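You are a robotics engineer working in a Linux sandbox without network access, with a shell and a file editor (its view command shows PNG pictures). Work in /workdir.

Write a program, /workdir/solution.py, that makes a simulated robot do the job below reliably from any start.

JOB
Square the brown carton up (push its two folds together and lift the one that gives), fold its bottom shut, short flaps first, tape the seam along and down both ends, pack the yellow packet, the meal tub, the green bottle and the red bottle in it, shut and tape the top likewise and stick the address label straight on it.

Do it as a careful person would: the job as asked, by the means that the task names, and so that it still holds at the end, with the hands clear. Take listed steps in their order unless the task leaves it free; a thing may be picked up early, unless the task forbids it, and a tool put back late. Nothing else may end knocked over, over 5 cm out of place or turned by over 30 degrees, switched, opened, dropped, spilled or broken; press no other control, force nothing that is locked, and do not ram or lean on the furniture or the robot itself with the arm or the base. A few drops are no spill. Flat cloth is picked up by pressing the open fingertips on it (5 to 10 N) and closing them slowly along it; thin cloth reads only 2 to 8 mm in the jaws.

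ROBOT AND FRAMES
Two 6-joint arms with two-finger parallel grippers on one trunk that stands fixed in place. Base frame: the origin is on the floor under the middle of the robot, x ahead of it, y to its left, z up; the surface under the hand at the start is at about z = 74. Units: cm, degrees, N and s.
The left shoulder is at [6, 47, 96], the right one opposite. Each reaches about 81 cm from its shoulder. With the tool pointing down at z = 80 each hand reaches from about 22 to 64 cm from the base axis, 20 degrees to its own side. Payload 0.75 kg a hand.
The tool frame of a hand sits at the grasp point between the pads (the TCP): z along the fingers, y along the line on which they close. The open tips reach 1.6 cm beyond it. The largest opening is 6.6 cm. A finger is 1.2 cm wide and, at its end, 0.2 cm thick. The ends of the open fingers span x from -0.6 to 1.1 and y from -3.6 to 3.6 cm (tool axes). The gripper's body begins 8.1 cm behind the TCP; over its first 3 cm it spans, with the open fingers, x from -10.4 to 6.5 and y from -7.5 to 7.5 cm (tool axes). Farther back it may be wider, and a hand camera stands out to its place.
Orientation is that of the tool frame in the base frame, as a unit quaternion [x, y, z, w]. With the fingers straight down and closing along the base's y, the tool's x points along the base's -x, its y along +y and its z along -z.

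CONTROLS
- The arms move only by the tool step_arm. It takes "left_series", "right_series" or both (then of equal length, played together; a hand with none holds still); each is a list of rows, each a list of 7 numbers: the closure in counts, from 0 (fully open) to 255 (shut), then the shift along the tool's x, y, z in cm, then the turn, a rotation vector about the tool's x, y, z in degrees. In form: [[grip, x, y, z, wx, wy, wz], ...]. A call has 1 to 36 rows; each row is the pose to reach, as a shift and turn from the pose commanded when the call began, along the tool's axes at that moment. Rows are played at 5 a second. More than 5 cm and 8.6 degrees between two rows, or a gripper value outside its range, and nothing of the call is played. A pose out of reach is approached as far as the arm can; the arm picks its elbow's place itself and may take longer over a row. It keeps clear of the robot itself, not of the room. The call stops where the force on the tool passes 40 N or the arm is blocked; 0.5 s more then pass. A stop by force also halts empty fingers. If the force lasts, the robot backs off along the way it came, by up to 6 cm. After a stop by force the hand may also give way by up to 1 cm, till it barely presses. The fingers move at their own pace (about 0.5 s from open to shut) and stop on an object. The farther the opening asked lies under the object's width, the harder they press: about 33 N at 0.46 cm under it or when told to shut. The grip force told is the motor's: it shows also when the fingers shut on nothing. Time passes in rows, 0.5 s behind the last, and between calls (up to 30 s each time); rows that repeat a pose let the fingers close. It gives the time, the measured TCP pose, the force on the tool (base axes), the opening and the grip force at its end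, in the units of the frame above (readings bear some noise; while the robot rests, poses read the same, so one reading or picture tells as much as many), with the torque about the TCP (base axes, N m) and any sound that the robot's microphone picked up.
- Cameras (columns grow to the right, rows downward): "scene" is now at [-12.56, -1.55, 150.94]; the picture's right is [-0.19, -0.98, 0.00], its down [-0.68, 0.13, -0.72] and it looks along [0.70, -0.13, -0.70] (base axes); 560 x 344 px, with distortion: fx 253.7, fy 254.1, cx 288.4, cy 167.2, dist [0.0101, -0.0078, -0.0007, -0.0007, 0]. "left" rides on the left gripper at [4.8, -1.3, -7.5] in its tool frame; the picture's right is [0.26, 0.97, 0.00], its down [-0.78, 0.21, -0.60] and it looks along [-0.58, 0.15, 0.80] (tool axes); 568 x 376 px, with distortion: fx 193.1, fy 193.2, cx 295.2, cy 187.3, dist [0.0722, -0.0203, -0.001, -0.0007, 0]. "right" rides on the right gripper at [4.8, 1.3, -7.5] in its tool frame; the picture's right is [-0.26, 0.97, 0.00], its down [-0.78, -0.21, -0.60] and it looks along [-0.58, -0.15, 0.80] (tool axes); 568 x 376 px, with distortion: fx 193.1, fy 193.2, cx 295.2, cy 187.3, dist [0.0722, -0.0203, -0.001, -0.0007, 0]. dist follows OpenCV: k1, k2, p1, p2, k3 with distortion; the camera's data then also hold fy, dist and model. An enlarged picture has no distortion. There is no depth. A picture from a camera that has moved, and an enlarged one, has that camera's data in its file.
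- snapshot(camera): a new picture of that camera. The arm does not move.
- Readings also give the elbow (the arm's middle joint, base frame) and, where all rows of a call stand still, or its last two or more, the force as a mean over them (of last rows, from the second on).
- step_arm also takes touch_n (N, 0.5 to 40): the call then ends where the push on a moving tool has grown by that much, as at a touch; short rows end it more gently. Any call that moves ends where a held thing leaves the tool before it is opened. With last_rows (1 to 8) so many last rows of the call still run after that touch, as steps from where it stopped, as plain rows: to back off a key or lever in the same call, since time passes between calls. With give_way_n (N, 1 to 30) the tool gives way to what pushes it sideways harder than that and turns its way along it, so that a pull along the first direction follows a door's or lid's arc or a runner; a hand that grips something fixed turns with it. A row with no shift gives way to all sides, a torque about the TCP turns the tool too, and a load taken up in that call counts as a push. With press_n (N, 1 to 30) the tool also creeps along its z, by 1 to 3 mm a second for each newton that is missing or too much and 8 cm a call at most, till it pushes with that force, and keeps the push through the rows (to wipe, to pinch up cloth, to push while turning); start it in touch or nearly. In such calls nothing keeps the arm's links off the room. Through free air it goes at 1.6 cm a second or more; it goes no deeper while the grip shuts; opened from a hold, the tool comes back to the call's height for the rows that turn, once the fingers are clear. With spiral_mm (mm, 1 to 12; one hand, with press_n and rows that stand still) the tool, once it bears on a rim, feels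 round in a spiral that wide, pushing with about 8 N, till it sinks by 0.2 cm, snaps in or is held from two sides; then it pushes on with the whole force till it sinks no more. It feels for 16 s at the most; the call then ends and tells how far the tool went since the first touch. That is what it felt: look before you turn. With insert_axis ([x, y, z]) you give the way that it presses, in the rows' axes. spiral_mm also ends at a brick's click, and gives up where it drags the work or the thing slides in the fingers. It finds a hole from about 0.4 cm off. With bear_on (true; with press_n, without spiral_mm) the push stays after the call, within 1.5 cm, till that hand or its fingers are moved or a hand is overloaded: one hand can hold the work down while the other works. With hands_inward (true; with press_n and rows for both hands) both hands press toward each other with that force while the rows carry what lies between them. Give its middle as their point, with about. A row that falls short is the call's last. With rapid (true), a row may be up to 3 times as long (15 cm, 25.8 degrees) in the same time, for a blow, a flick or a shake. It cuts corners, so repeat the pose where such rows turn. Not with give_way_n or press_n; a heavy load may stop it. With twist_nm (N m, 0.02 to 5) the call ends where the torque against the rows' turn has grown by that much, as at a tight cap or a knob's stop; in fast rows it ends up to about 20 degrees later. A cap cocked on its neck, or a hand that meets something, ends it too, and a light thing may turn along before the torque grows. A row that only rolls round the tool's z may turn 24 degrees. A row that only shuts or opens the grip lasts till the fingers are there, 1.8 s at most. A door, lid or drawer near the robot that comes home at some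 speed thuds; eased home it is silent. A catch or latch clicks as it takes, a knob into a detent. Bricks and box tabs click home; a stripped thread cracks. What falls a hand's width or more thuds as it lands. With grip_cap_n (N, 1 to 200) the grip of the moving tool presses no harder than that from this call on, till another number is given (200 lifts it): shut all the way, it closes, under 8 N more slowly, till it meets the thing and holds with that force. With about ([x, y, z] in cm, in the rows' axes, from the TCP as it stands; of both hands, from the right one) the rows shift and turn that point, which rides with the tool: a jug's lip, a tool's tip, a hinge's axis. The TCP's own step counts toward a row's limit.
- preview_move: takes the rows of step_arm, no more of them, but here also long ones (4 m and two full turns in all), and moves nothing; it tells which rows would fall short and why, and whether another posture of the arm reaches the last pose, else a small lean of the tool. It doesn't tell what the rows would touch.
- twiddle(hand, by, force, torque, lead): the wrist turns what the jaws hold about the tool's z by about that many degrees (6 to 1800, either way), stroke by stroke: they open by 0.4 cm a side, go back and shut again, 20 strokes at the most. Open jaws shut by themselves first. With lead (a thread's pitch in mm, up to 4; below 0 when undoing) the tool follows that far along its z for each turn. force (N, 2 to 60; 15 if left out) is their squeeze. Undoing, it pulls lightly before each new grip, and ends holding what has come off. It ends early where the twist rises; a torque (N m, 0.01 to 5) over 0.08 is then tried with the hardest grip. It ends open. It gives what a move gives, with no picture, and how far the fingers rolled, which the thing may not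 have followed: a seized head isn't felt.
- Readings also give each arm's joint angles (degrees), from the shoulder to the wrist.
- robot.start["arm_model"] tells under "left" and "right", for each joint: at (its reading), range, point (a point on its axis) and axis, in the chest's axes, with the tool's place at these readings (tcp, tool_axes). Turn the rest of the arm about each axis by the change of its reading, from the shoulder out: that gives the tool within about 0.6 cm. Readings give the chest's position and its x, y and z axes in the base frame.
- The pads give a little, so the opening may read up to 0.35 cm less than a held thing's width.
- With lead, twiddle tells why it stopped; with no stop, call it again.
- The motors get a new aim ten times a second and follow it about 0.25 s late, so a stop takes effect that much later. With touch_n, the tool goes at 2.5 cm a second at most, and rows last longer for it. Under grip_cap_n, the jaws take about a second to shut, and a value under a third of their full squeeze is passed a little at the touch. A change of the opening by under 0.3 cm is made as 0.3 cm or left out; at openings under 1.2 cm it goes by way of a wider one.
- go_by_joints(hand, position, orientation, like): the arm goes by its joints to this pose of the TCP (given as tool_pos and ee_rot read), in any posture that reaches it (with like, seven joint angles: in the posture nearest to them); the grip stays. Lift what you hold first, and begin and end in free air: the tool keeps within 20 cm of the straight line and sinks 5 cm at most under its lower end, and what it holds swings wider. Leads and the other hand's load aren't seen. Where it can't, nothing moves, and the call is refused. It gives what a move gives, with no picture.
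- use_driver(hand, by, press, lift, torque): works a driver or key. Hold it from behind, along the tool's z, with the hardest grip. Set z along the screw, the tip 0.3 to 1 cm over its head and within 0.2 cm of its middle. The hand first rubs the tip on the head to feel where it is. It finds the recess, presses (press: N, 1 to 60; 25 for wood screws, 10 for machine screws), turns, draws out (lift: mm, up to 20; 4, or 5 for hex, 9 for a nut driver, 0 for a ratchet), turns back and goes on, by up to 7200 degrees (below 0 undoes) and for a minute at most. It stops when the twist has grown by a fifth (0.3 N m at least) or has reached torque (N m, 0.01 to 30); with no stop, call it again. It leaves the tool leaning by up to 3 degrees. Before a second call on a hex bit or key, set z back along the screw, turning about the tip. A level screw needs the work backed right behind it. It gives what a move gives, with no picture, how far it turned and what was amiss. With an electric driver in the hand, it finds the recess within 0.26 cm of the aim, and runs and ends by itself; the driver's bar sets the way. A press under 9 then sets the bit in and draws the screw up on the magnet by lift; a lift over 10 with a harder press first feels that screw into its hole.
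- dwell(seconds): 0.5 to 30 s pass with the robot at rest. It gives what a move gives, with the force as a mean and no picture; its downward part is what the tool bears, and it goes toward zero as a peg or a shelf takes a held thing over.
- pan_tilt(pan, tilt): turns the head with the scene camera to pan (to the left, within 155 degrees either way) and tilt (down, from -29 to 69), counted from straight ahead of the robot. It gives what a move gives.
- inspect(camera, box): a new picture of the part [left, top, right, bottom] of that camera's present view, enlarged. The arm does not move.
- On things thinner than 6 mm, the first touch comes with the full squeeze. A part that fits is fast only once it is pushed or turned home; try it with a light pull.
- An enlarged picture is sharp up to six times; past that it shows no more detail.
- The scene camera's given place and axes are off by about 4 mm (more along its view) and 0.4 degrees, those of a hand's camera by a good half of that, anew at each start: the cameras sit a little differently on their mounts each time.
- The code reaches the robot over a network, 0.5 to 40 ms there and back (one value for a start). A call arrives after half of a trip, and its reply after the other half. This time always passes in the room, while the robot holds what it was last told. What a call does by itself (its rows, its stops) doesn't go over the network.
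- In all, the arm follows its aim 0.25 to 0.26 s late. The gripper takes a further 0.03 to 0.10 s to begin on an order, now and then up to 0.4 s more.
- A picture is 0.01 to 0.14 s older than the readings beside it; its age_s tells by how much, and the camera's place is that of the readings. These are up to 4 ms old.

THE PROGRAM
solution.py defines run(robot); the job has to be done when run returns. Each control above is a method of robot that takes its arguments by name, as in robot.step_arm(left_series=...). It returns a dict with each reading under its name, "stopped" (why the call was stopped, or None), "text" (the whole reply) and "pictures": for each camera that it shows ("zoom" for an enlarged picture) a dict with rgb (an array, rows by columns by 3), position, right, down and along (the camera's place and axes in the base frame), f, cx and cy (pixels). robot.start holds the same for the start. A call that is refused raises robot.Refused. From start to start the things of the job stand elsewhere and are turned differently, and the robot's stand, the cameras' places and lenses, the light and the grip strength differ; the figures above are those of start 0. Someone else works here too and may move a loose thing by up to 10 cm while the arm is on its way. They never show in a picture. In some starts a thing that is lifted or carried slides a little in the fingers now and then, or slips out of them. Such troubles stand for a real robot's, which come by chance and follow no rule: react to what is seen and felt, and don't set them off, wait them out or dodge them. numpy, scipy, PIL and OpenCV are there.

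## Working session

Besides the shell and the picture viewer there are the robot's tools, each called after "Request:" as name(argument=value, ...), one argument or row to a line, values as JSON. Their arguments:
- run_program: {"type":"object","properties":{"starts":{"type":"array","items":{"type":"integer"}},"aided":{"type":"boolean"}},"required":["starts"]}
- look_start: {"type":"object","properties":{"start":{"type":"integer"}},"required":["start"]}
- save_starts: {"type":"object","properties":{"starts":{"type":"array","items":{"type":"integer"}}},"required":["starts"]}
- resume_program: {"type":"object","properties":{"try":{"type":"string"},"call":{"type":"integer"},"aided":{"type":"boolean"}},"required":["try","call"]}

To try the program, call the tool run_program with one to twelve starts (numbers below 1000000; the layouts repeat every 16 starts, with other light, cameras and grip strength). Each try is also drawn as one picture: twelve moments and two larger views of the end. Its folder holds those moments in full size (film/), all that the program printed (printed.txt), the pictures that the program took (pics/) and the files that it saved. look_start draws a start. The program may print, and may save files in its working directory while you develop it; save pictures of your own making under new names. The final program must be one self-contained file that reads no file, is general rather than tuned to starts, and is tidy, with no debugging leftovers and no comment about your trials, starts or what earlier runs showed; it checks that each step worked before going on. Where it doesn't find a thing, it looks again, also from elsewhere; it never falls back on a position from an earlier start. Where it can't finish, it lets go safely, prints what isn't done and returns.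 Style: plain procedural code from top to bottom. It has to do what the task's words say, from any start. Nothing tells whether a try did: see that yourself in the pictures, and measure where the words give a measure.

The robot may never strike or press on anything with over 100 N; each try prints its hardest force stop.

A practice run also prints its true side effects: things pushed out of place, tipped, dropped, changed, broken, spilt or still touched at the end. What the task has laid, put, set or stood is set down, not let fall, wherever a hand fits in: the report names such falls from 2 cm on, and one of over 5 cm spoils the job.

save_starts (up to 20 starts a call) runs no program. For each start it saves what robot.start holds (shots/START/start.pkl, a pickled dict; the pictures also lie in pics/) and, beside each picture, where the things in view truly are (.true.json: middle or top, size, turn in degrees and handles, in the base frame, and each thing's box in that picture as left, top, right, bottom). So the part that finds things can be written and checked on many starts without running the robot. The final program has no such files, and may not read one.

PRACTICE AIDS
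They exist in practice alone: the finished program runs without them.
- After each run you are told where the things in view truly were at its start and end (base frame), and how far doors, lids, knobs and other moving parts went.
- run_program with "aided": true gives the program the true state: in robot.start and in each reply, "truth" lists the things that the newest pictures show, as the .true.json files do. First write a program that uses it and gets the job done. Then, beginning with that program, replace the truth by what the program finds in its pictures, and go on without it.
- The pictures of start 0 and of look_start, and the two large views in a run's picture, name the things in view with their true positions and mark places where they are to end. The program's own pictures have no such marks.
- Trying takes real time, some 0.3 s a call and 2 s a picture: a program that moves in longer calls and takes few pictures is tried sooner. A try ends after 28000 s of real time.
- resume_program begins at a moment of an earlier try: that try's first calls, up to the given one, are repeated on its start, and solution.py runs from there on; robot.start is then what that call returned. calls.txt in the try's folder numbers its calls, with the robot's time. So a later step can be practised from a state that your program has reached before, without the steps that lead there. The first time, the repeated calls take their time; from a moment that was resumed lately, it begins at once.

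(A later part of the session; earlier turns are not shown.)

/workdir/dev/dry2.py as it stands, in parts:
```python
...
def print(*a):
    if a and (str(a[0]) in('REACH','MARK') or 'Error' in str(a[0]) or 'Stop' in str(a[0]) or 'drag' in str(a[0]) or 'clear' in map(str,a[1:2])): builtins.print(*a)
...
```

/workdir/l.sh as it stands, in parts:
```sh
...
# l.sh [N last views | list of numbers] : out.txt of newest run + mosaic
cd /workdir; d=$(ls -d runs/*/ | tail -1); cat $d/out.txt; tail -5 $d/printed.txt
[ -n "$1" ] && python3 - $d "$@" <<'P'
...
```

Request:
run_program(
  starts=[210,211,212,213,214,215,216,217,218,219],
)

```text
start 210: the program ran to its end; ended at 934 s after 509 calls; force stops 0; side effects: none; picture: runs/094_start210/film.png
truly, at the start (base frame, cm): brown carton middle [44.0, -4.8, 74.2], turned -109.0 degrees; yellow packet middle [46.3, 28.6, 75.7], turned 92.0 degrees; brown carton inside top [39.5, -3.3, 81.8], turned -109.0 degrees; meal tub middle [31.9, 29.1, 76.2], turned 69.0 degrees; green bottle middle [36.5, 14.7, 78.2], turned 112.0 degrees; red bottle middle [27.8, 19.0, 78.2], turned -103.0 degrees; address label middle [58.8, 17.8, 81.5], turned -101.0 degrees; brown carton back bottom flap middle [30.4, -16.0, 75.1], turned to 0.0 degrees (shut 90.0, open 0.0); brown carton front bottom flap middle [35.3, -1.8, 74.2], turned to 0.0 degrees (shut 90.0, open 0.0); brown carton back wall middle [39.1, -19.0, 75.1], turned to 178.0 degrees (shut 90.0, open 0.0); brown carton left bottom flap middle [36.8, 1.4, 74.8], turned to 0.0 degrees (shut 90.0, open 0.0); brown carton left wall middle [45.1, -1.5, 74.8], turned to 2.0 degrees (shut 90.0, open 0.0); brown carton back top flap middle [47.7,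 -22.0, 75.1], turned to 0.0 degrees (shut 90.0, open 0.0); brown carton front top flap middle [52.6, -7.8, 74.2], turned to 0.0 degrees (shut 90.0, open 0.0); brown carton left top flap middle [53.4, -4.3, 74.8], turned to 0.0 degrees (shut 90.0, open 0.0); label feeder middle [61.4, 17.3, 77.7], turned -101.0 degrees
truly, at the end (base frame, cm): brown carton middle [42.9, 0.4, 79.5], turned -5.0 degrees; address label middle [42.6, -3.9, 85.0], turned -95.0 degrees; red tape gun middle [48.0, -43.1, 76.9], turned 4.0 degrees
truly, parts that move: brown carton back bottom flap turns from 90 (shut) to 0 (open) degrees: 0 at the start, -0.5 to 90.4 on the way, 90 at the end; brown carton front bottom flap turns from 90 (shut) to 0 (open) degrees: 0 at the start, 0 to 90.3 on the way, 90 at the end; brown carton back wall turns from 90 (shut) to 0 (open) degrees: 178 at the start, 45 to 178 on the way, 91 at the end; brown carton left bottom flap turns from 90 (shut) to 0 (open) degrees: 0 at the start, 0 to 90 on the way, 89.7 at the end; brown carton left wall turns from 90 (shut) to 0 (open) degrees: 2 at the start, 2 to 135 on the way, 89 at the end; brown carton back top flap turns from 90 (shut) to 0 (open) degrees: 0 at the start, -39.5 to 90.3 on the way, 90 at the end; brown carton front top flap turns from 90 (shut) to 0 (open) degrees: 0 at the start, -0.2 to 90.3 on the way, 90.2 at the end; brown carton left top flap turns from 90 (shut) to 0 (open) degrees: 0 at the start, -0.5 to 96.5 on the way, 89.9 at the end
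The carton is packed, taped and labelled.

start 211: the program ran to its end; ended at 950 s after 511 calls; force stops 0; side effects: none; picture: runs/094_start211/film.png
truly, at the start (base frame, cm): yellow packet middle [53.3, 27.4, 75.7], turned -5.0 degrees; brown carton inside top [45.8, -6.3, 81.8], turned -87.0 degrees; meal tub middle [52.8, 11.9, 76.2], turned 99.0 degrees; green bottle middle [40.0, 13.7, 78.2], turned 116.0 degrees; red bottle middle [43.4, 24.5, 78.2], turned -146.0 degrees; address label middle [64.2, 14.5, 81.5], turned -112.0 degrees; brown carton front bottom flap middle [41.4, -6.5, 74.2], turned to 0.0 degrees (shut 90.0, open 0.0); brown carton left bottom flap middle [41.6, -3.0, 74.8], turned to 0.0 degrees (shut 90.0, open 0.0); brown carton back bottom flap middle [42.2, -21.5, 75.1], turned to 0.0 degrees (shut 90.0, open 0.0); brown carton left wall middle [50.3, -2.5, 74.8], turned to 2.0 degrees (shut 90.0, open 0.0); brown carton back wall middle [51.3, -21.0, 75.1], turned to 178.0 degrees (shut 90.0, open 0.0); brown carton left top flap middle [59.0, -2.0, 74.8], turned to 0.0 degrees (shut 90.0, open 0.0); brown carton front top flap middle [59.6, -5.5, 74.2], turned to 0.0 degrees (shut 90.0, open 0.0); brown carton back top flap middle [60.5, -20.5, 75.1], turned to 0.0 degrees (shut 90.0, open 0.0); red tape gun middle [54.0, -39.8, 76.9], turned 18.0 degrees
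truly, at the end (base frame, cm): brown carton middle [42.9, -0.3, 79.5], turned -2.0 degrees; address label middle [43.0, -4.4, 85.0], turned -93.0 degrees; red tape gun middle [54.1, -40.1, 76.9], turned 18.0 degrees
truly, parts that move: brown carton front bottom flap turns from 90 (shut) to 0 (open) degrees: 0 at the start, 0 to 90.3 on the way, 90 at the end; brown carton left bottom flap turns from 90 (shut) to 0 (open) degrees: 0 at the start, 0 to 90 on the way, 89.7 at the end; brown carton back bottom flap turns from 90 (shut) to 0 (open) degrees: 0 at the start, 0 to 90.3 on the way, 90 at the end; brown carton left wall turns from 90 (shut) to 0 (open) degrees: 2 at the start, 2 to 135 on the way, 88.8 at the end; brown carton back wall turns from 90 (shut) to 0 (open) degrees: 178 at the start, 45 to 178 on the way, 91.2 at the end; brown carton left top flap turns from 90 (shut) to 0 (open) degrees: 0 at the start, -0.1 to 96.3 on the way, 89.9 at the end; brown carton front top flap turns from 90 (shut) to 0 (open) degrees: 0 at the start, -0.8 to 90.3 on the way, 90.2 at the end; brown carton back top flap turns from 90 (shut) to 0 (open) degrees: 0 at the start, -40.7 to 90.3 on the way, 90 at the end
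The carton is packed, taped and labelled.

start 212: the program ran to its end; ended at 1042 s after 564 calls; force stops 0; side effects: none; picture: runs/094_start212/film.png
truly, at the start (base frame, cm): yellow packet middle [43.1, 27.9, 75.7], turned 136.0 degrees; brown carton inside top [45.2, -6.8, 81.8], turned -84.0 degrees; meal tub middle [57.8, 28.0, 76.2], turned -150.0 degrees; green bottle middle [48.8, 11.0, 78.2], turned -17.0 degrees; red bottle middle [40.7, 14.2, 78.2], turned -170.0 degrees; address label middle [60.4, 15.8, 81.5], turned -93.0 degrees; brown carton front bottom flap middle [40.8, -7.3, 74.2], turned to 0.0 degrees (shut 90.0, open 0.0); brown carton left bottom flap middle [40.9, -3.8, 74.8], turned to 0.0 degrees (shut 90.0, open 0.0); brown carton back bottom flap middle [42.3, -22.2, 75.1], turned to 0.0 degrees (shut 90.0, open 0.0); brown carton left wall middle [49.6, -2.9, 74.8], turned to 2.0 degrees (shut 90.0, open 0.0); brown carton back wall middle [51.4, -21.3, 75.1], turned to 178.0 degrees (shut 90.0, open 0.0); brown carton left top flap middle [58.3, -2.0, 74.8], turned to 0.0 degrees (shut 90.0, open 0.0); brown carton front top flap middle [59.0, -5.5, 74.2], turned to 0.0 degrees (shut 90.0, open 0.0); brown carton back top flap middle [60.5, -20.4, 75.1], turned to 0.0 degrees (shut 90.0, open 0.0); label feeder middle [63.0, 15.7, 77.7], turned -93.0 degrees; red tape gun middle [51.7, -44.7, 76.9], turned 28.0 degrees
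truly, at the end (base frame, cm): brown carton middle [43.1, 0.0, 79.5], turned -2.0 degrees; address label middle [43.1, -4.5, 85.0], turned -93.0 degrees; red tape gun middle [51.8, -44.9, 76.9], turned 32.0 degrees
truly, parts that move: brown carton front bottom flap turns from 90 (shut) to 0 (open) degrees: 0 at the start, -1 to 90.3 on the way, 90 at the end; brown carton left bottom flap turns from 90 (shut) to 0 (open) degrees: 0 at the start, 0 to 90.5 on the way, 89.7 at the end; brown carton back bottom flap turns from 90 (shut) to 0 (open) degrees: 0 at the start, -1.5 to 90.3 on the way, 90 at the end; brown carton left wall turns from 90 (shut) to 0 (open) degrees: 2 at the start, 2 to 135 on the way, 89 at the end; brown carton back wall turns from 90 (shut) to 0 (open) degrees: 178 at the start, 45 to 178 on the way, 91 at the end; brown carton left top flap turns from 90 (shut) to 0 (open) degrees: 0 at the start, -0.2 to 100.1 on the way, 89.9 at the end; brown carton front top flap turns from 90 (shut) to 0 (open) degrees: 0 at the start, -2.5 to 90.3 on the way, 90.2 at the end; brown carton back top flap turns from 90 (shut) to 0 (open) degrees: 0 at the start, -40.3 to 90.3 on the way, 90 at the end
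The carton is packed, taped and labelled.

start 213: the program ran to its end; ended at 939 s after 516 calls; force stops 0; side effects: none; picture: runs/094_start213/film.png
truly, at the start (base frame, cm): brown carton middle [42.6, -6.2, 74.2], turned -77.0 degrees; yellow packet middle [58.0, 30.8, 75.7], turned 32.0 degrees; brown carton inside top [38.0, -7.3, 81.8], turned -77.0 degrees; meal tub middle [48.8, 13.2, 76.2], turned -98.0 degrees; green bottle middle [39.6, 10.8, 78.2], turned 96.0 degrees; red bottle middle [49.8, 25.2, 78.2], turned -92.0 degrees; address label middle [63.4, 17.5, 81.5], turned -102.0 degrees; brown carton left bottom flap middle [33.3, -4.7, 74.8], turned to 0.0 degrees (shut 90.0, open 0.0); brown carton front bottom flap middle [33.7, -8.2, 74.2], turned to 0.0 degrees (shut 90.0, open 0.0); brown carton left wall middle [41.9, -2.8, 74.8], turned to 2.0 degrees (shut 90.0, open 0.0); brown carton back bottom flap middle [37.0, -22.9, 75.1], turned to 0.0 degrees (shut 90.0, open 0.0); brown carton back wall middle [45.9, -20.8, 75.1], turned to 178.0 degrees (shut 90.0, open 0.0); brown carton left top flap middle [50.4, -0.9, 74.8], turned to 0.0 degrees (shut 90.0, open 0.0); brown carton front top flap middle [51.5, -4.2, 74.2], turned to 0.0 degrees (shut 90.0, open 0.0); brown carton back top flap middle [54.8, -18.8, 75.1], turned to 0.0 degrees (shut 90.0, open 0.0)
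truly, at the end (base frame, cm): brown carton middle [45.0, 0.4, 79.5], turned -9.0 degrees; address label middle [44.4, -3.9, 85.0], turned -99.0 degrees; red tape gun middle [54.0, -46.5, 76.9], turned -4.0 degrees
truly, parts that move: brown carton left bottom flap turns from 90 (shut) to 0 (open) degrees: 0 at the start, 0 to 90.4 on the way, 89.7 at the end; brown carton front bottom flap turns from 90 (shut) to 0 (open) degrees: 0 at the start, -1.5 to 90.3 on the way, 90 at the end; brown carton left wall turns from 90 (shut) to 0 (open) degrees: 2 at the start, 2 to 135 on the way, 89 at the end; brown carton back bottom flap turns from 90 (shut) to 0 (open) degrees: 0 at the start, -1.5 to 90.3 on the way, 90 at the end; brown carton back wall turns from 90 (shut) to 0 (open) degrees: 178 at the start, 45 to 178 on the way, 91 at the end; brown carton left top flap turns from 90 (shut) to 0 (open) degrees: 0 at the start, -1 to 98.4 on the way, 89.9 at the end; brown carton front top flap turns from 90 (shut) to 0 (open) degrees: 0 at the start, -2.3 to 90.3 on the way, 90.2 at the end; brown carton back top flap turns from 90 (shut) to 0 (open) degrees: 0 at the start, -38.7 to 90.4 on the way, 90 at the end
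The carton is packed, taped and labelled.

start 214: the program ran to its end; ended at 975 s after 526 calls; force stops 0; side effects: none; picture: runs/094_start214/film.png
truly, at the start (base frame, cm): brown carton middle [50.0, -4.0, 74.2], turned -90.0 degrees; yellow packet middle [54.6, 31.7, 75.7], turned 180.0 degrees; brown carton inside top [45.3, -4.0, 81.8], turned -90.0 degrees; meal tub middle [49.8, 24.4, 76.2], turned 177.0 degrees; green bottle middle [33.6, 21.8, 78.2], turned -9.0 degrees; red bottle middle [49.0, 13.8, 78.2], turned 50.0 degrees; address label middle [61.0, 17.0, 81.5], turned -90.0 degrees; brown carton front bottom flap middle [40.9, -4.0, 74.2], turned to 0.0 degrees (shut 90.0, open 0.0); brown carton left bottom flap middle [41.3, -0.5, 74.8], turned to 0.0 degrees (shut 90.0, open 0.0); brown carton back bottom flap middle [40.9, -19.0, 75.1], turned to 0.0 degrees (shut 90.0, open 0.0); label feeder middle [63.6, 17.0, 77.7], turned -90.0 degrees; brown carton left wall middle [50.0, -0.5, 74.8], turned to 2.0 degrees (shut 90.0, open 0.0); brown carton back wall middle [50.0, -19.0, 75.1], turned to 178.0 degrees (shut 90.0, open 0.0); brown carton left top flap middle [58.7, -0.5, 74.8], turned to 0.0 degrees (shut 90.0, open 0.0)
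truly, at the end (base frame, cm): brown carton middle [43.6, -0.5, 79.5], turned -6.0 degrees; address label middle [43.0, -4.8, 85.0], turned -97.0 degrees; red tape gun middle [51.4, -42.3, 76.9], turned 10.0 degrees
truly, parts that move: brown carton front bottom flap turns from 90 (shut) to 0 (open) degrees: 0 at the start, 0 to 90.1 on the way, 90 at the end; brown carton left bottom flap turns from 90 (shut) to 0 (open) degrees: 0 at the start, 0 to 90 on the way, 89.7 at the end; brown carton back bottom flap turns from 90 (shut) to 0 (open) degrees: 0 at the start, -0.5 to 90.4 on the way, 90 at the end; brown carton left wall turns from 90 (shut) to 0 (open) degrees: 2 at the start, 2 to 135 on the way, 88.8 at the end; brown carton back wall turns from 90 (shut) to 0 (open) degrees: 178 at the start, 45 to 178 on the way, 91.2 at the end; brown carton left top flap turns from 90 (shut) to 0 (open) degrees: 0 at the start, -0.9 to 99.2 on the way, 89.9 at the end; brown carton right bottom flap turns from 90 (shut) to 0 (open) degrees: -0 at the start, -0 to 97.8 on the way, 89.7 at the end; brown carton front top flap turns from 90 (shut) to 0 (open) degrees: 0 at the start, -1.1 to 90.3 on the way, 90.2 at the end
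The carton is packed, taped and labelled.

start 215: the program ran to its end; ended at 954 s after 524 calls; force stops 0; side effects: none; picture: runs/094_start215/film.png
truly, at the start (base frame, cm): yellow packet middle [56.8, 30.1, 75.7], turned 31.0 degrees; brown carton inside top [45.3, -4.0, 81.8], turned -90.0 degrees; meal tub middle [50.5, 15.0, 76.2], turned -90.0 degrees; green bottle middle [39.9, 20.0, 78.2], turned 118.0 degrees; red bottle middle [39.1, 31.3, 78.2], turned -18.0 degrees; address label middle [61.0, 17.0, 81.5], turned -90.0 degrees; brown carton front bottom flap middle [40.9, -4.0, 74.2], turned to 0.0 degrees (shut 90.0, open 0.0); brown carton left bottom flap middle [41.3, -0.5, 74.8], turned to 0.0 degrees (shut 90.0, open 0.0); brown carton back bottom flap middle [40.9, -19.0, 75.1], turned to 0.0 degrees (shut 90.0, open 0.0); brown carton left wall middle [50.0, -0.5, 74.8], turned to 2.0 degrees (shut 90.0, open 0.0); brown carton back wall middle [50.0, -19.0, 75.1], turned to 178.0 degrees (shut 90.0, open 0.0); brown carton left top flap middle [58.7, -0.5, 74.8], turned to 0.0 degrees (shut 90.0, open 0.0); label feeder middle [63.6, 17.0, 77.7], turned -90.0 degrees; brown carton front top flap middle [59.1, -4.0, 74.2], turned to 0.0 degrees (shut 90.0, open 0.0); brown carton back top flap middle [59.1, -19.0, 75.1], turned to 0.0 degrees (shut 90.0, open 0.0)
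truly, at the end (base frame, cm): brown carton middle [43.1, -0.1, 79.5], turned -5.0 degrees; address label middle [43.1, -4.6, 85.0], turned -95.0 degrees; red tape gun middle [51.8, -42.1, 76.9], turned 9.0 degrees
truly, parts that move: brown carton front bottom flap turns from 90 (shut) to 0 (open) degrees: 0 at the start, -1.4 to 90.3 on the way, 90 at the end; brown carton left bottom flap turns from 90 (shut) to 0 (open) degrees: 0 at the start, 0 to 90 on the way, 89.7 at the end; brown carton back bottom flap turns from 90 (shut) to 0 (open) degrees: 0 at the start, -1.5 to 90.3 on the way, 90 at the end; brown carton left wall turns from 90 (shut) to 0 (open) degrees: 2 at the start, 2 to 135 on the way, 88.9 at the end; brown carton back wall turns from 90 (shut) to 0 (open) degrees: 178 at the start, 45 to 178 on the way, 91.1 at the end; brown carton left top flap turns from 90 (shut) to 0 (open) degrees: 0 at the start, 0 to 97.3 on the way, 89.9 at the end; brown carton front top flap turns from 90 (shut) to 0 (open) degrees: 0 at the start, -3.6 to 90.3 on the way, 90.2 at the end; brown carton back top flap turns from 90 (shut) to 0 (open) degrees: 0 at the start, -40.4 to 90.4 on the way, 90 at the end
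The carton is packed, taped and labelled.

start 216: the program ran to its end; ended at 935 s after 512 calls; force stops 0; side effects: none; picture: runs/094_start216/film.png
truly, at the start (base frame, cm): yellow packet middle [50.8, 28.8, 75.7], turned 99.0 degrees; brown carton inside top [45.2, -4.8, 81.8], turned -89.0 degrees; meal tub middle [46.0, 15.4, 76.2], turned -106.0 degrees; green bottle middle [37.8, 11.9, 78.2], turned -68.0 degrees; red bottle middle [43.2, 23.8, 78.2], turned -65.0 degrees; address label middle [60.9, 20.3, 81.5], turned -107.0 degrees; brown carton front bottom flap middle [40.8, -4.8, 74.2], turned to 0.0 degrees (shut 90.0, open 0.0); brown carton left bottom flap middle [41.2, -1.3, 74.8], turned to 0.0 degrees (shut 90.0, open 0.0); brown carton back bottom flap middle [41.0, -19.8, 75.1], turned to 0.0 degrees (shut 90.0, open 0.0); brown carton left wall middle [49.9, -1.2, 74.8], turned to 2.0 degrees (shut 90.0, open 0.0); brown carton back wall middle [50.1, -19.7, 75.1], turned to 178.0 degrees (shut 90.0, open 0.0); brown carton left top flap middle [58.6, -1.1, 74.8], turned to 0.0 degrees (shut 90.0, open 0.0); brown carton front top flap middle [59.1, -4.6, 74.2], turned to 0.0 degrees (shut 90.0, open 0.0); brown carton back top flap middle [59.3, -19.6, 75.1], turned to 0.0 degrees (shut 90.0, open 0.0); label feeder middle [63.4, 19.5, 77.7], turned -107.0 degrees
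truly, at the end (base frame, cm): brown carton middle [43.7, 0.7, 79.5], turned -8.0 degrees; address label middle [43.4, -3.3, 85.0], turned -98.0 degrees; red tape gun middle [59.0, -42.8, 76.9], turned -1.0 degrees
truly, parts that move: brown carton front bottom flap turns from 90 (shut) to 0 (open) degrees: 0 at the start, 0 to 90.3 on the way, 90 at the end; brown carton left bottom flap turns from 90 (shut) to 0 (open) degrees: 0 at the start, 0 to 92.5 on the way, 89.7 at the end; brown carton back bottom flap turns from 90 (shut) to 0 (open) degrees: 0 at the start, -1.4 to 90.3 on the way, 90 at the end; brown carton left wall turns from 90 (shut) to 0 (open) degrees: 2 at the start, 2 to 135 on the way, 88.8 at the end; brown carton back wall turns from 90 (shut) to 0 (open) degrees: 178 at the start, 45 to 178 on the way, 91.2 at the end; brown carton left top flap turns from 90 (shut) to 0 (open) degrees: 0 at the start, -0.2 to 101.6 on the way, 89.8 at the end; brown carton front top flap turns from 90 (shut) to 0 (open) degrees: 0 at the start, -1.6 to 90.2 on the way, 90.1 at the end; brown carton back top flap turns from 90 (shut) to 0 (open) degrees: 0 at the start, -40.7 to 90.3 on the way, 89.9 at the end
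The carton is packed, taped and labelled.

start 217: the program ran to its end; ended at 930 s after 512 calls; force stops 0; side effects: none; picture: runs/094_start217/film.png
truly, at the start (base frame, cm): brown carton middle [42.6, -6.6, 74.2], turned -91.0 degrees; yellow packet middle [49.4, 27.8, 75.7], turned 153.0 degrees; brown carton inside top [37.8, -6.5, 81.8], turned -91.0 degrees; meal tub middle [37.8, 10.5, 76.2], turned 93.0 degrees; green bottle middle [32.1, 19.9, 78.2], turned -101.0 degrees; red bottle middle [33.6, 29.4, 78.2], turned -154.0 degrees; address label middle [46.9, 15.3, 81.5], turned -85.0 degrees; brown carton front bottom flap middle [33.4, -6.4, 74.2], turned to 0.0 degrees (shut 90.0, open 0.0); brown carton left bottom flap middle [33.9, -2.9, 74.8], turned to 0.0 degrees (shut 90.0, open 0.0); brown carton left wall middle [42.6, -3.1, 74.8], turned to 2.0 degrees (shut 90.0, open 0.0); brown carton back bottom flap middle [33.0, -21.4, 75.1], turned to 0.0 degrees (shut 90.0, open 0.0); brown carton back wall middle [42.2, -21.6, 75.1], turned to 178.0 degrees (shut 90.0, open 0.0); label feeder middle [49.5, 15.5, 77.7], turned -85.0 degrees; brown carton left top flap middle [51.4, -3.3, 74.8], turned to 0.0 degrees (shut 90.0, open 0.0); brown carton front top flap middle [51.7, -6.8, 74.2], turned to 0.0 degrees (shut 90.0, open 0.0); brown carton back top flap middle [51.3, -21.8, 75.1], turned to 0.0 degrees (shut 90.0, open 0.0)
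truly, at the end (base frame, cm): brown carton middle [42.8, -0.4, 79.5], turned 1.0 degrees; address label middle [43.3, -4.3, 85.0], turned -89.0 degrees; red tape gun middle [54.0, -41.8, 76.9], turned 35.0 degrees
truly, parts that move: brown carton front bottom flap turns from 90 (shut) to 0 (open) degrees: 0 at the start, 0 to 90.3 on the way, 90 at the end; brown carton left bottom flap turns from 90 (shut) to 0 (open) degrees: 0 at the start, 0 to 90 on the way, 89.7 at the end; brown carton left wall turns from 90 (shut) to 0 (open) degrees: 2 at the start, 2 to 135 on the way, 89 at the end; brown carton back bottom flap turns from 90 (shut) to 0 (open) degrees: 0 at the start, -1.7 to 90.3 on the way, 90 at the end; brown carton back wall turns from 90 (shut) to 0 (open) degrees: 178 at the start, 45 to 178 on the way, 91 at the end; brown carton left top flap turns from 90 (shut) to 0 (open) degrees: 0 at the start, -0.2 to 96.6 on the way, 89.9 at the end; brown carton front top flap turns from 90 (shut) to 0 (open) degrees: 0 at the start, -0.9 to 90.3 on the way, 90.2 at the end; brown carton back top flap turns from 90 (shut) to 0 (open) degrees: 0 at the start, -39.2 to 90.3 on the way, 90 at the end
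The carton is packed, taped and labelled.

start 218: the program ran to its end; ended at 930 s after 508 calls; force stops 0; side effects: none; picture: runs/094_start218/film.png
truly, at the start (base frame, cm): brown carton middle [50.0, -4.0, 74.2], turned -90.0 degrees; yellow packet middle [47.2, 32.0, 75.7], turned 40.0 degrees; brown carton inside top [45.3, -4.0, 81.8], turned -90.0 degrees; meal tub middle [33.6, 28.9, 76.2], turned -23.0 degrees; green bottle middle [43.5, 13.2, 78.2], turned -60.0 degrees; red bottle middle [36.0, 18.2, 78.2], turned -110.0 degrees; address label middle [61.0, 17.0, 81.5], turned -90.0 degrees; brown carton front bottom flap middle [40.9, -4.0, 74.2], turned to 0.0 degrees (shut 90.0, open 0.0); brown carton left bottom flap middle [41.3, -0.5, 74.8], turned to 0.0 degrees (shut 90.0, open 0.0); brown carton back bottom flap middle [40.9, -19.0, 75.1], turned to 0.0 degrees (shut 90.0, open 0.0); brown carton left wall middle [50.0, -0.5, 74.8], turned to 2.0 degrees (shut 90.0, open 0.0); brown carton back wall middle [50.0, -19.0, 75.1], turned to 178.0 degrees (shut 90.0, open 0.0); brown carton left top flap middle [58.7, -0.5, 74.8], turned to 0.0 degrees (shut 90.0, open 0.0); brown carton front top flap middle [59.1, -4.0, 74.2], turned to 0.0 degrees (shut 90.0, open 0.0); brown carton back top flap middle [59.1, -19.0, 75.1], turned to 0.0 degrees (shut 90.0, open 0.0); label feeder middle [63.6, 17.0, 77.7], turned -90.0 degrees
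truly, at the end (base frame, cm): brown carton middle [43.3, 0.2, 79.5], turned -6.0 degrees; address label middle [42.6, -4.1, 85.0], turned -96.0 degrees; red tape gun middle [51.7, -42.7, 76.9], turned 10.0 degrees
truly, parts that move: brown carton front bottom flap turns from 90 (shut) to 0 (open) degrees: 0 at the start, 0 to 90.3 on the way, 90 at the end; brown carton left bottom flap turns from 90 (shut) to 0 (open) degrees: 0 at the start, 0 to 94.7 on the way, 89.7 at the end; brown carton back bottom flap turns from 90 (shut) to 0 (open) degrees: 0 at the start, 0 to 90.4 on the way, 90 at the end; brown carton left wall turns from 90 (shut) to 0 (open) degrees: 2 at the start, 2 to 135 on the way, 89.3 at the end; brown carton back wall turns from 90 (shut) to 0 (open) degrees: 178 at the start, 45 to 178 on the way, 90.7 at the end; brown carton left top flap turns from 90 (shut) to 0 (open) degrees: 0 at the start, -0.8 to 95.8 on the way, 89.8 at the end; brown carton front top flap turns from 90 (shut) to 0 (open) degrees: 0 at the start, -1.2 to 90.3 on the way, 90.2 at the end; brown carton back top flap turns from 90 (shut) to 0 (open) degrees: 0 at the start, -39.6 to 90.3 on the way, 90.1 at the end
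The carton is packed, taped and labelled.

start 219: the program ran to its end; ended at 928 s after 506 calls; force stops 0; side effects: none; picture: runs/094_start219/film.png
truly, at the start (base frame, cm): brown carton middle [51.1, -4.7, 74.2], turned -90.0 degrees; yellow packet middle [46.5, 26.9, 75.7], turned 21.0 degrees; brown carton inside top [46.4, -4.7, 81.8], turned -90.0 degrees; meal tub middle [58.1, 27.5, 76.2], turned -96.0 degrees; green bottle middle [39.0, 17.2, 78.2], turned -126.0 degrees; red bottle middle [37.7, 28.5, 78.2], turned -130.0 degrees; address label middle [61.0, 17.0, 81.5], turned -90.0 degrees; brown carton front bottom flap middle [42.0, -4.7, 74.2], turned to 0.0 degrees (shut 90.0, open 0.0); brown carton left bottom flap middle [42.4, -1.2, 74.8], turned to 0.0 degrees (shut 90.0, open 0.0); brown carton back bottom flap middle [41.9, -19.7, 75.1], turned to 0.0 degrees (shut 90.0, open 0.0); brown carton left wall middle [51.1, -1.2, 74.8], turned to 2.0 degrees (shut 90.0, open 0.0); brown carton back wall middle [51.1, -19.7, 75.1], turned to 178.0 degrees (shut 90.0, open 0.0); brown carton left top flap middle [59.9, -1.2, 74.8], turned to 0.0 degrees (shut 90.0, open 0.0); brown carton front top flap middle [60.2, -4.7, 74.2], turned to 0.0 degrees (shut 90.0, open 0.0); brown carton back top flap middle [60.2, -19.7, 75.1], turned to 0.0 degrees (shut 90.0, open 0.0); label feeder middle [63.6, 17.0, 77.7], turned -90.0 degrees
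truly, at the end (base frame, cm): brown carton middle [43.9, 0.4, 79.5], turned -7.0 degrees; brown carton inside top [42.9, -7.2, 74.8], turned -7.0 degrees; address label middle [43.9, -3.8, 85.0], turned -97.0 degrees; red tape gun middle [51.6, -42.3, 76.9], turned 9.0 degrees
truly, parts that move: brown carton front bottom flap turns from 90 (shut) to 0 (open) degrees: 0 at the start, 0 to 90.2 on the way, 90 at the end; brown carton left bottom flap turns from 90 (shut) to 0 (open) degrees: 0 at the start, 0 to 91.4 on the way, 89.7 at the end; brown carton back bottom flap turns from 90 (shut) to 0 (open) degrees: 0 at the start, -0.5 to 90.4 on the way, 90 at the end; brown carton left wall turns from 90 (shut) to 0 (open) degrees: 2 at the start, 2 to 135 on the way, 88.9 at the end; brown carton back wall turns from 90 (shut) to 0 (open) degrees: 178 at the start, 45 to 178 on the way, 91.1 at the end; brown carton left top flap turns from 90 (shut) to 0 (open) degrees: 0 at the start, -0.4 to 99.3 on the way, 89.9 at the end; brown carton front top flap turns from 90 (shut) to 0 (open) degrees: 0 at the start, -1.7 to 90.3 on the way, 90.2 at the end; brown carton back top flap turns from 90 (shut) to 0 (open) degrees: 0 at the start, -40.7 to 90.3 on the way, 90.1 at the end
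The carton is packed, taped and labelled.
```

```bash
cd /workdir && ls runs/094_start210 runs/094_start210/film; ls runs/094_start210/pics | wc -l; ls runs/094_start210/pics | tail -12; tail -5 runs/094_start210/calls.txt | cut -c1-200; cat dev/an12.py; cat p.sh
```

```text
runs/094_start210:
calls.txt
film
film.png
pics
printed.txt
solution.py

runs/094_start210/film:
00_0s.png
01_50s.png
02_100s.png
03_145s.png
04_262s.png
05_395s.png
06_529s.png
07_589s.png
08_657s.png
09_747s.png
10_892s.png
11_934s.png
252
539_scene.json
539_scene.png
540_zoom.json
540_zoom.png
542_right.json
542_right.png
544_right.json
544_right.png
556_scene.json
556_scene.png
557_zoom.json
557_zoom.png
505 930.4 s step_arm
506 931.7 s step_arm
507 933.4 s step_arm
508 933.4 s snapshot
509 934.2 s inspect
exec(open('/workdir/dev/o2.py').read())
cols=[]
for r in sys.argv[1:]:
  for d in rd(r):
    L=ld(d+'/log.pkl'); S=ld(d+'/states.pkl'); col=[]
    ns=[(n,name) for n,name,kw,r,fr in L if name in('snapshot','inspect') and any('is_taped' in f for f in fr)]
    for n,name in ns[:2]+ns[-2:]:
        a,T=pickle.loads(S[n]); STATE.update(a); v=ld(d+f'/v{n:03d}.pk'); im=cv2.imread(d+f'/v{n:03d}.png'); v['rgb']=im[...,::-1]
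        s=1 if name=='snapshot' else -1
        zz,yy=np.mgrid[2:-11:-.1,4:-4:-.1]
        px=project(v,placed(np.dstack([0*zz+s*(LONG/2+BOARD),yy,zz]),box_frame())).astype(np.float32)
        o=cv2.remap(im,px,None,cv2.INTER_CUBIC); o=np.clip(o*(150/np.median(o[30:,:,2])),0,255).astype(np.uint8)
        for z in(20,70): o[z,:8]=255
        o[:,-1]=0; o[-1]=0; col.append(o)
    cv2.putText(col[0],d.split('start')[1],(2,124),0,.45,(255,255,255)); cols.append(np.vstack(col))
cv2.imwrite('/workdir/pics/m.png',np.hstack(cols))
#!/bin/bash
# p.sh scale cols RUN_start:pic,pic ... -> pics/m.png
cd /workdir; python3 - "$@" <<'PY'
import sys,glob,cv2,numpy as np
s=float(sys.argv[1]); c=int(sys.argv[2]); ims=[]
for a in sys.argv[3:]:
    r,ns=a.split(':')
    for n in ns.split(','):
        im=cv2.resize(cv2.imread(glob.glob(f'runs/{r}/pics/{int(n):03d}_*.png')[0]),(int(560*s),int(350*s)),interpolation=cv2.INTER_AREA); cv2.putText(im,n,(3,14),0,.5,(255,255,255)); ims.append(im)
ims+=[0*ims[0]]*(-len(ims)%c)
cv2.imwrite('pics/m.png',np.vstack([np.hstack(ims[k:k+c]) for k in range(0,len(ims),c)]))
PY
```

View /workdir/runs/094_start212/film.png

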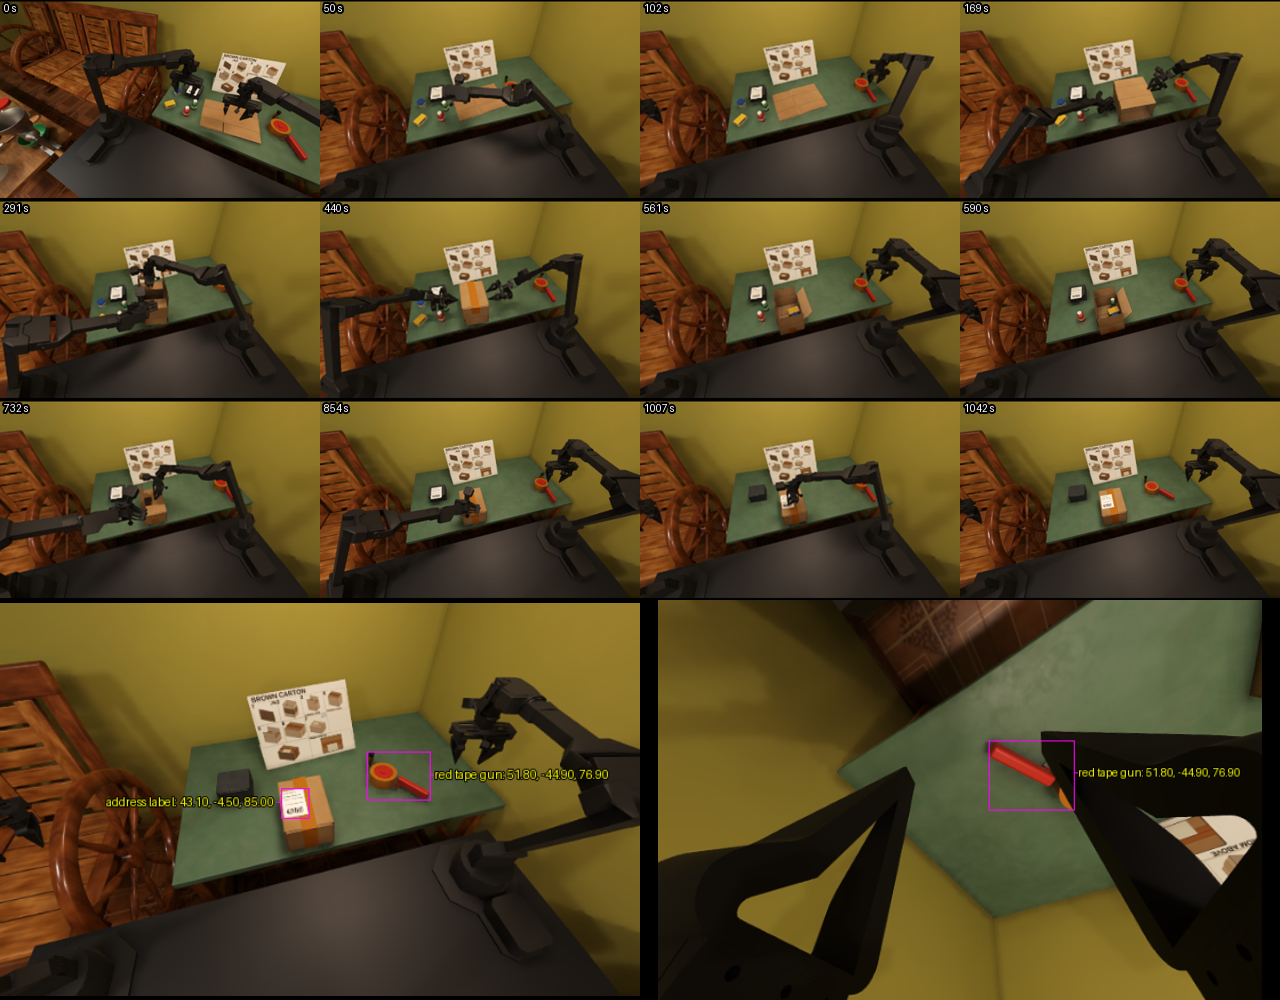

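```bash
cd /workdir && cat runs/094_start210/pics/542_right.json | head -c 600; echo; for s in 210 212; do ls runs/094_start$s/pics/*.png | sed 's/.*pics\///; s/.png//; s/_scene/s/; s/_zoom/z/; s/_right/r/; s/_left/l/' | tr '\n' ' '; echo; done
```

```text
{"position": [39.03, -67.28, 94.62], "right": [0.3753, 0.9258, 0.0445], "down": [0.7403, -0.3283, 0.5866], "along": [0.5576, -0.1873, -0.8087], "f": 193.1, "cx": 295.2, "cy": 187.3, "fy": 193.2, "dist": [0.0722, -0.0203, -0.001, -0.0007, 0], "model": "radial", "age_s": 0.032}
000l 000r 000s 003s 004z 005z 006z 009l 011l 014l 016l 019l 021l 024l 026l 029l 033r 036r 038r 041r 043r 046r 048r 051r 053r 056s 057z 059r 061r 075s 076z 086z 102z 112z 120z 134z 146z 157z 163z 167z 181z 186z 200z 201s 202z 204r 206r 213z 215z 217z 219z 222z 227z 229z 233z 235z 237z 255z 256z 258r 276z 283z 294z 295s 296s 297z 299l 301l 313z 314s 315s 316z 318l 320l 332z 333s 334s 335z 337l 339l 352z 353s 354s 355z 357l 359l 372z 387z 398z 409z 414z 418z 431z 437z 450z 451s 452z 454r 456r 463z 465z 467z 469z 472z 477z 479z 483z 485z 502z 503z 505r 508s 509z 511l 513l 520z 535z 536z 537s 538z 539s 540z 542r 544r 556s 557z 
000l 000r 000s 003s 004z 005z 006z 009l 011l 014l 016l 019l 021l 024l 026l 029l 033r 036r 038r 041r 043r 046r 048r 051r 053r 056s 057z 059r 061r 076s 077z 087z 103z 112z 120z 134z 145z 155z 161z 165z 179z 184z 198z 199s 200z 202r 204r 212z 214z 216z 218z 221z 226z 228z 232z 234z 252z 253z 255r 273z 280z 290z 291s 292s 293z 295l 297l 311z 312s 313s 314z 316l 318l 333z 334s 335s 336z 338l 340l 351z 352s 353s 354z 356l 358l 370z 384z 394z 405z 410z 414z 427z 433z 446z 447s 448z 450r 452r 459z 461z 463z 465z 468z 473z 475z 479z 481z 498z 499z 501r 507s 508z 510r 512r 519z 521z 523z 525z 528z 532z 534z 539z 541z 557z 558z 561r 564s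 565z 567l 569l 577z 591z 592z 593s 594z 595s 596z 598r 600r 612s 613z 
```

```bash
cd /workdir && cat > dev/an13.py <<'EOF'
# an13.py RUN [starts] : mosaic of the checks of a clean run
import sys,glob,json,cv2,numpy as np
cols=[]
for d in sorted(glob.glob('/workdir/runs/%s_*'%sys.argv[1])):
    if sys.argv[2:] and d.split('start')[1] not in sys.argv[2:]: continue
    fs=sorted(glob.glob(d+'/pics/*.png')); J=[json.load(open(f[:-3]+'json')) for f in fs]; K=[f.split('_')[-1][0] for f in fs]
    far=[k for k in range(25,len(fs)) if K[k]=='r' and J[k]['position'][0]>56 and J[k]['position'][1]>-38 and K[k+1:k+2]!=['r'] and K[k-1]!='r']
    ls=[k for k in range(25,len(fs)) if K[k]=='l']
    print(d[-8:],'seals',len(far),[fs[k][-13:-10] for k in far],open(d+'/printed.txt').read().strip()[:60])
    if len(far)<2: continue
    packed=max(k for k in ls if k<far[-1])+1; lab=next(k for k in range(ls[-1],len(fs)) if K[k]=='s')-1
    def get(k,crop=None,h=128):
        im=cv2.imread(fs[k]); H,W=im.shape[:2]
        a,b,c,e=crop or (.15,.15,.85,.85); im=im[int(b*H):int(e*H),int(a*W):int(c*W)]
        im=np.clip(im*(200/np.percentile(im[...,2],93)),0,255).astype(np.uint8)
        return cv2.resize(im,(140,h),interpolation=cv2.INTER_AREA)
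    fc=(.45,.0,.9,.75)
    col=np.vstack([get(far[0]-1),get(far[0],(0,0,1,1),100),get(packed),get(far[-1]-1),get(far[-1],(0,0,1,1),100),get(lab,(0,0,1,1))])
    cv2.putText(col,d.split('start')[1],(2,14),0,.5,(255,255,255)); cols.append(col)
cv2.imwrite('/workdir/pics/m.png',np.hstack(cols))
EOF
python3 dev/an13.py 094
```

```text
start210 seals 2 ['258', '505'] The carton is packed, taped and labelled.
start211 seals 2 ['261', '507'] The carton is packed, taped and labelled.
start212 seals 3 ['255', '501', '561'] The carton is packed, taped and labelled.
start213 seals 2 ['257', '510'] The carton is packed, taped and labelled.
start214 seals 2 ['256', '520'] The carton is packed, taped and labelled.
start215 seals 2 ['256', '518'] The carton is packed, taped and labelled.
start216 seals 2 ['256', '507'] The carton is packed, taped and labelled.
start217 seals 2 ['257', '504'] The carton is packed, taped and labelled.
start218 seals 2 ['260', '504'] The carton is packed, taped and labelled.
start219 seals 2 ['256', '500'] The carton is packed, taped and labelled.
```

View /workdir/pics/m.png

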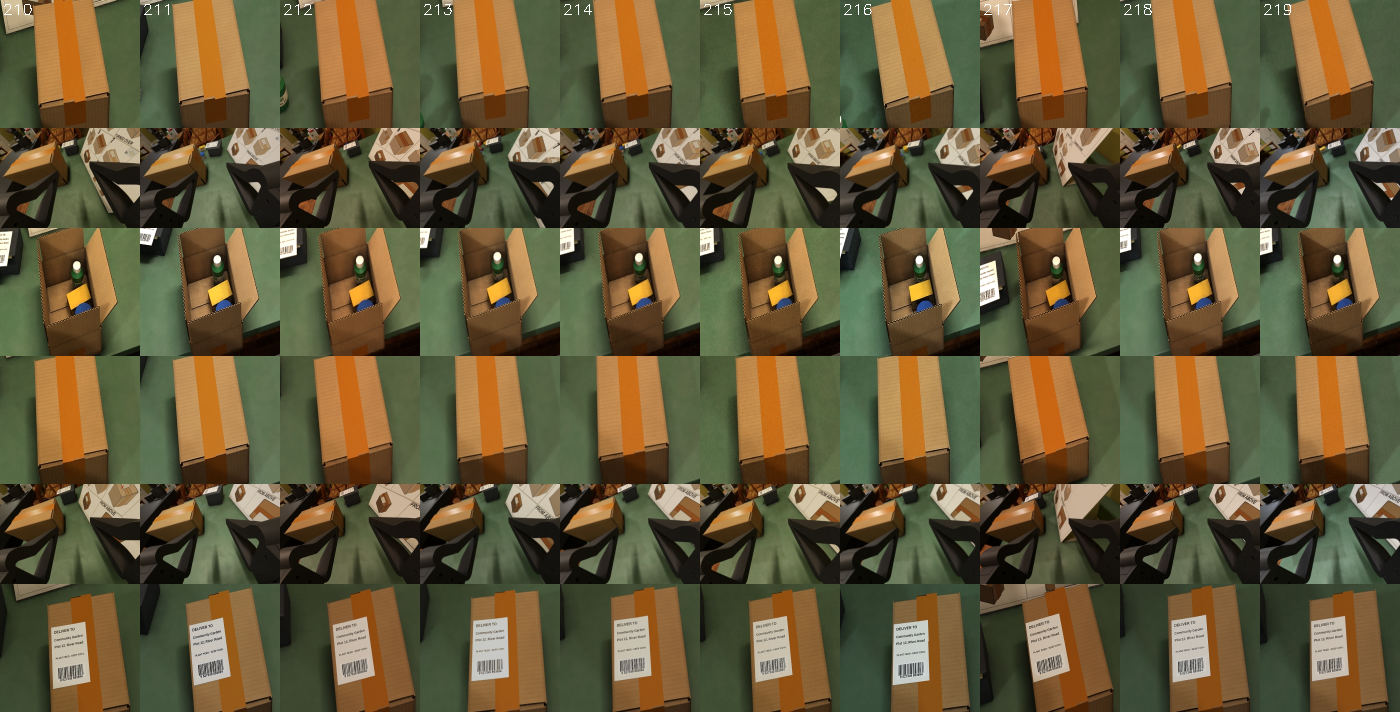

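```bash
cd /workdir && cat > dev/an14.py <<'EOF'
import sys,glob,json,cv2,numpy as np
cols=[]
for d in sorted(glob.glob('/workdir/runs/%s_*'%sys.argv[1])):
    fs=sorted(glob.glob(d+'/pics/*.png')); J=[json.load(open(f[:-3]+'json')) for f in fs]; K=[f.split('_')[-1][0] for f in fs]
    far=[k for k in range(25,len(fs)) if K[k]=='r' and J[k]['position'][0]>56 and J[k]['position'][1]>-38 and K[k+1:k+2]!=['r'] and K[k-1]!='r']
    if len(far)<2: continue
    ls=[k for k in range(25,len(fs)) if K[k]=='l']; packed=max(k for k in ls if k<far[-1])+1
    def get(k,crop,h=140):
        im=cv2.imread(fs[k]); H,W=im.shape[:2]
        a,b,c,e=crop; im=im[int(b*H):int(e*H),int(a*W):int(c*W)]
        im=np.clip(im*(150/np.percentile(im[...,2],75)),0,255).astype(np.uint8)
        return cv2.resize(im,(120,h),interpolation=cv2.INTER_CUBIC)
    fc=(.33,.1,.54,.62)
    col=np.vstack([get(far[0],fc),get(far[-1],fc),get(packed+3,(.25,.2,.75,.8))])
    cv2.putText(col,d.split('start')[1],(2,14),0,.5,(255,255,255)); cols.append(col)
    for k in far[1:-1]: cols.append(np.vstack([get(k,fc),get(k-1,(.3,.5,.7,.9)),get(k-1,(.15,.05,.85,.9))]))
cv2.imwrite('/workdir/pics/m.png',np.hstack(cols))
EOF
python3 dev/an14.py 094
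```

```text
(no output)
```

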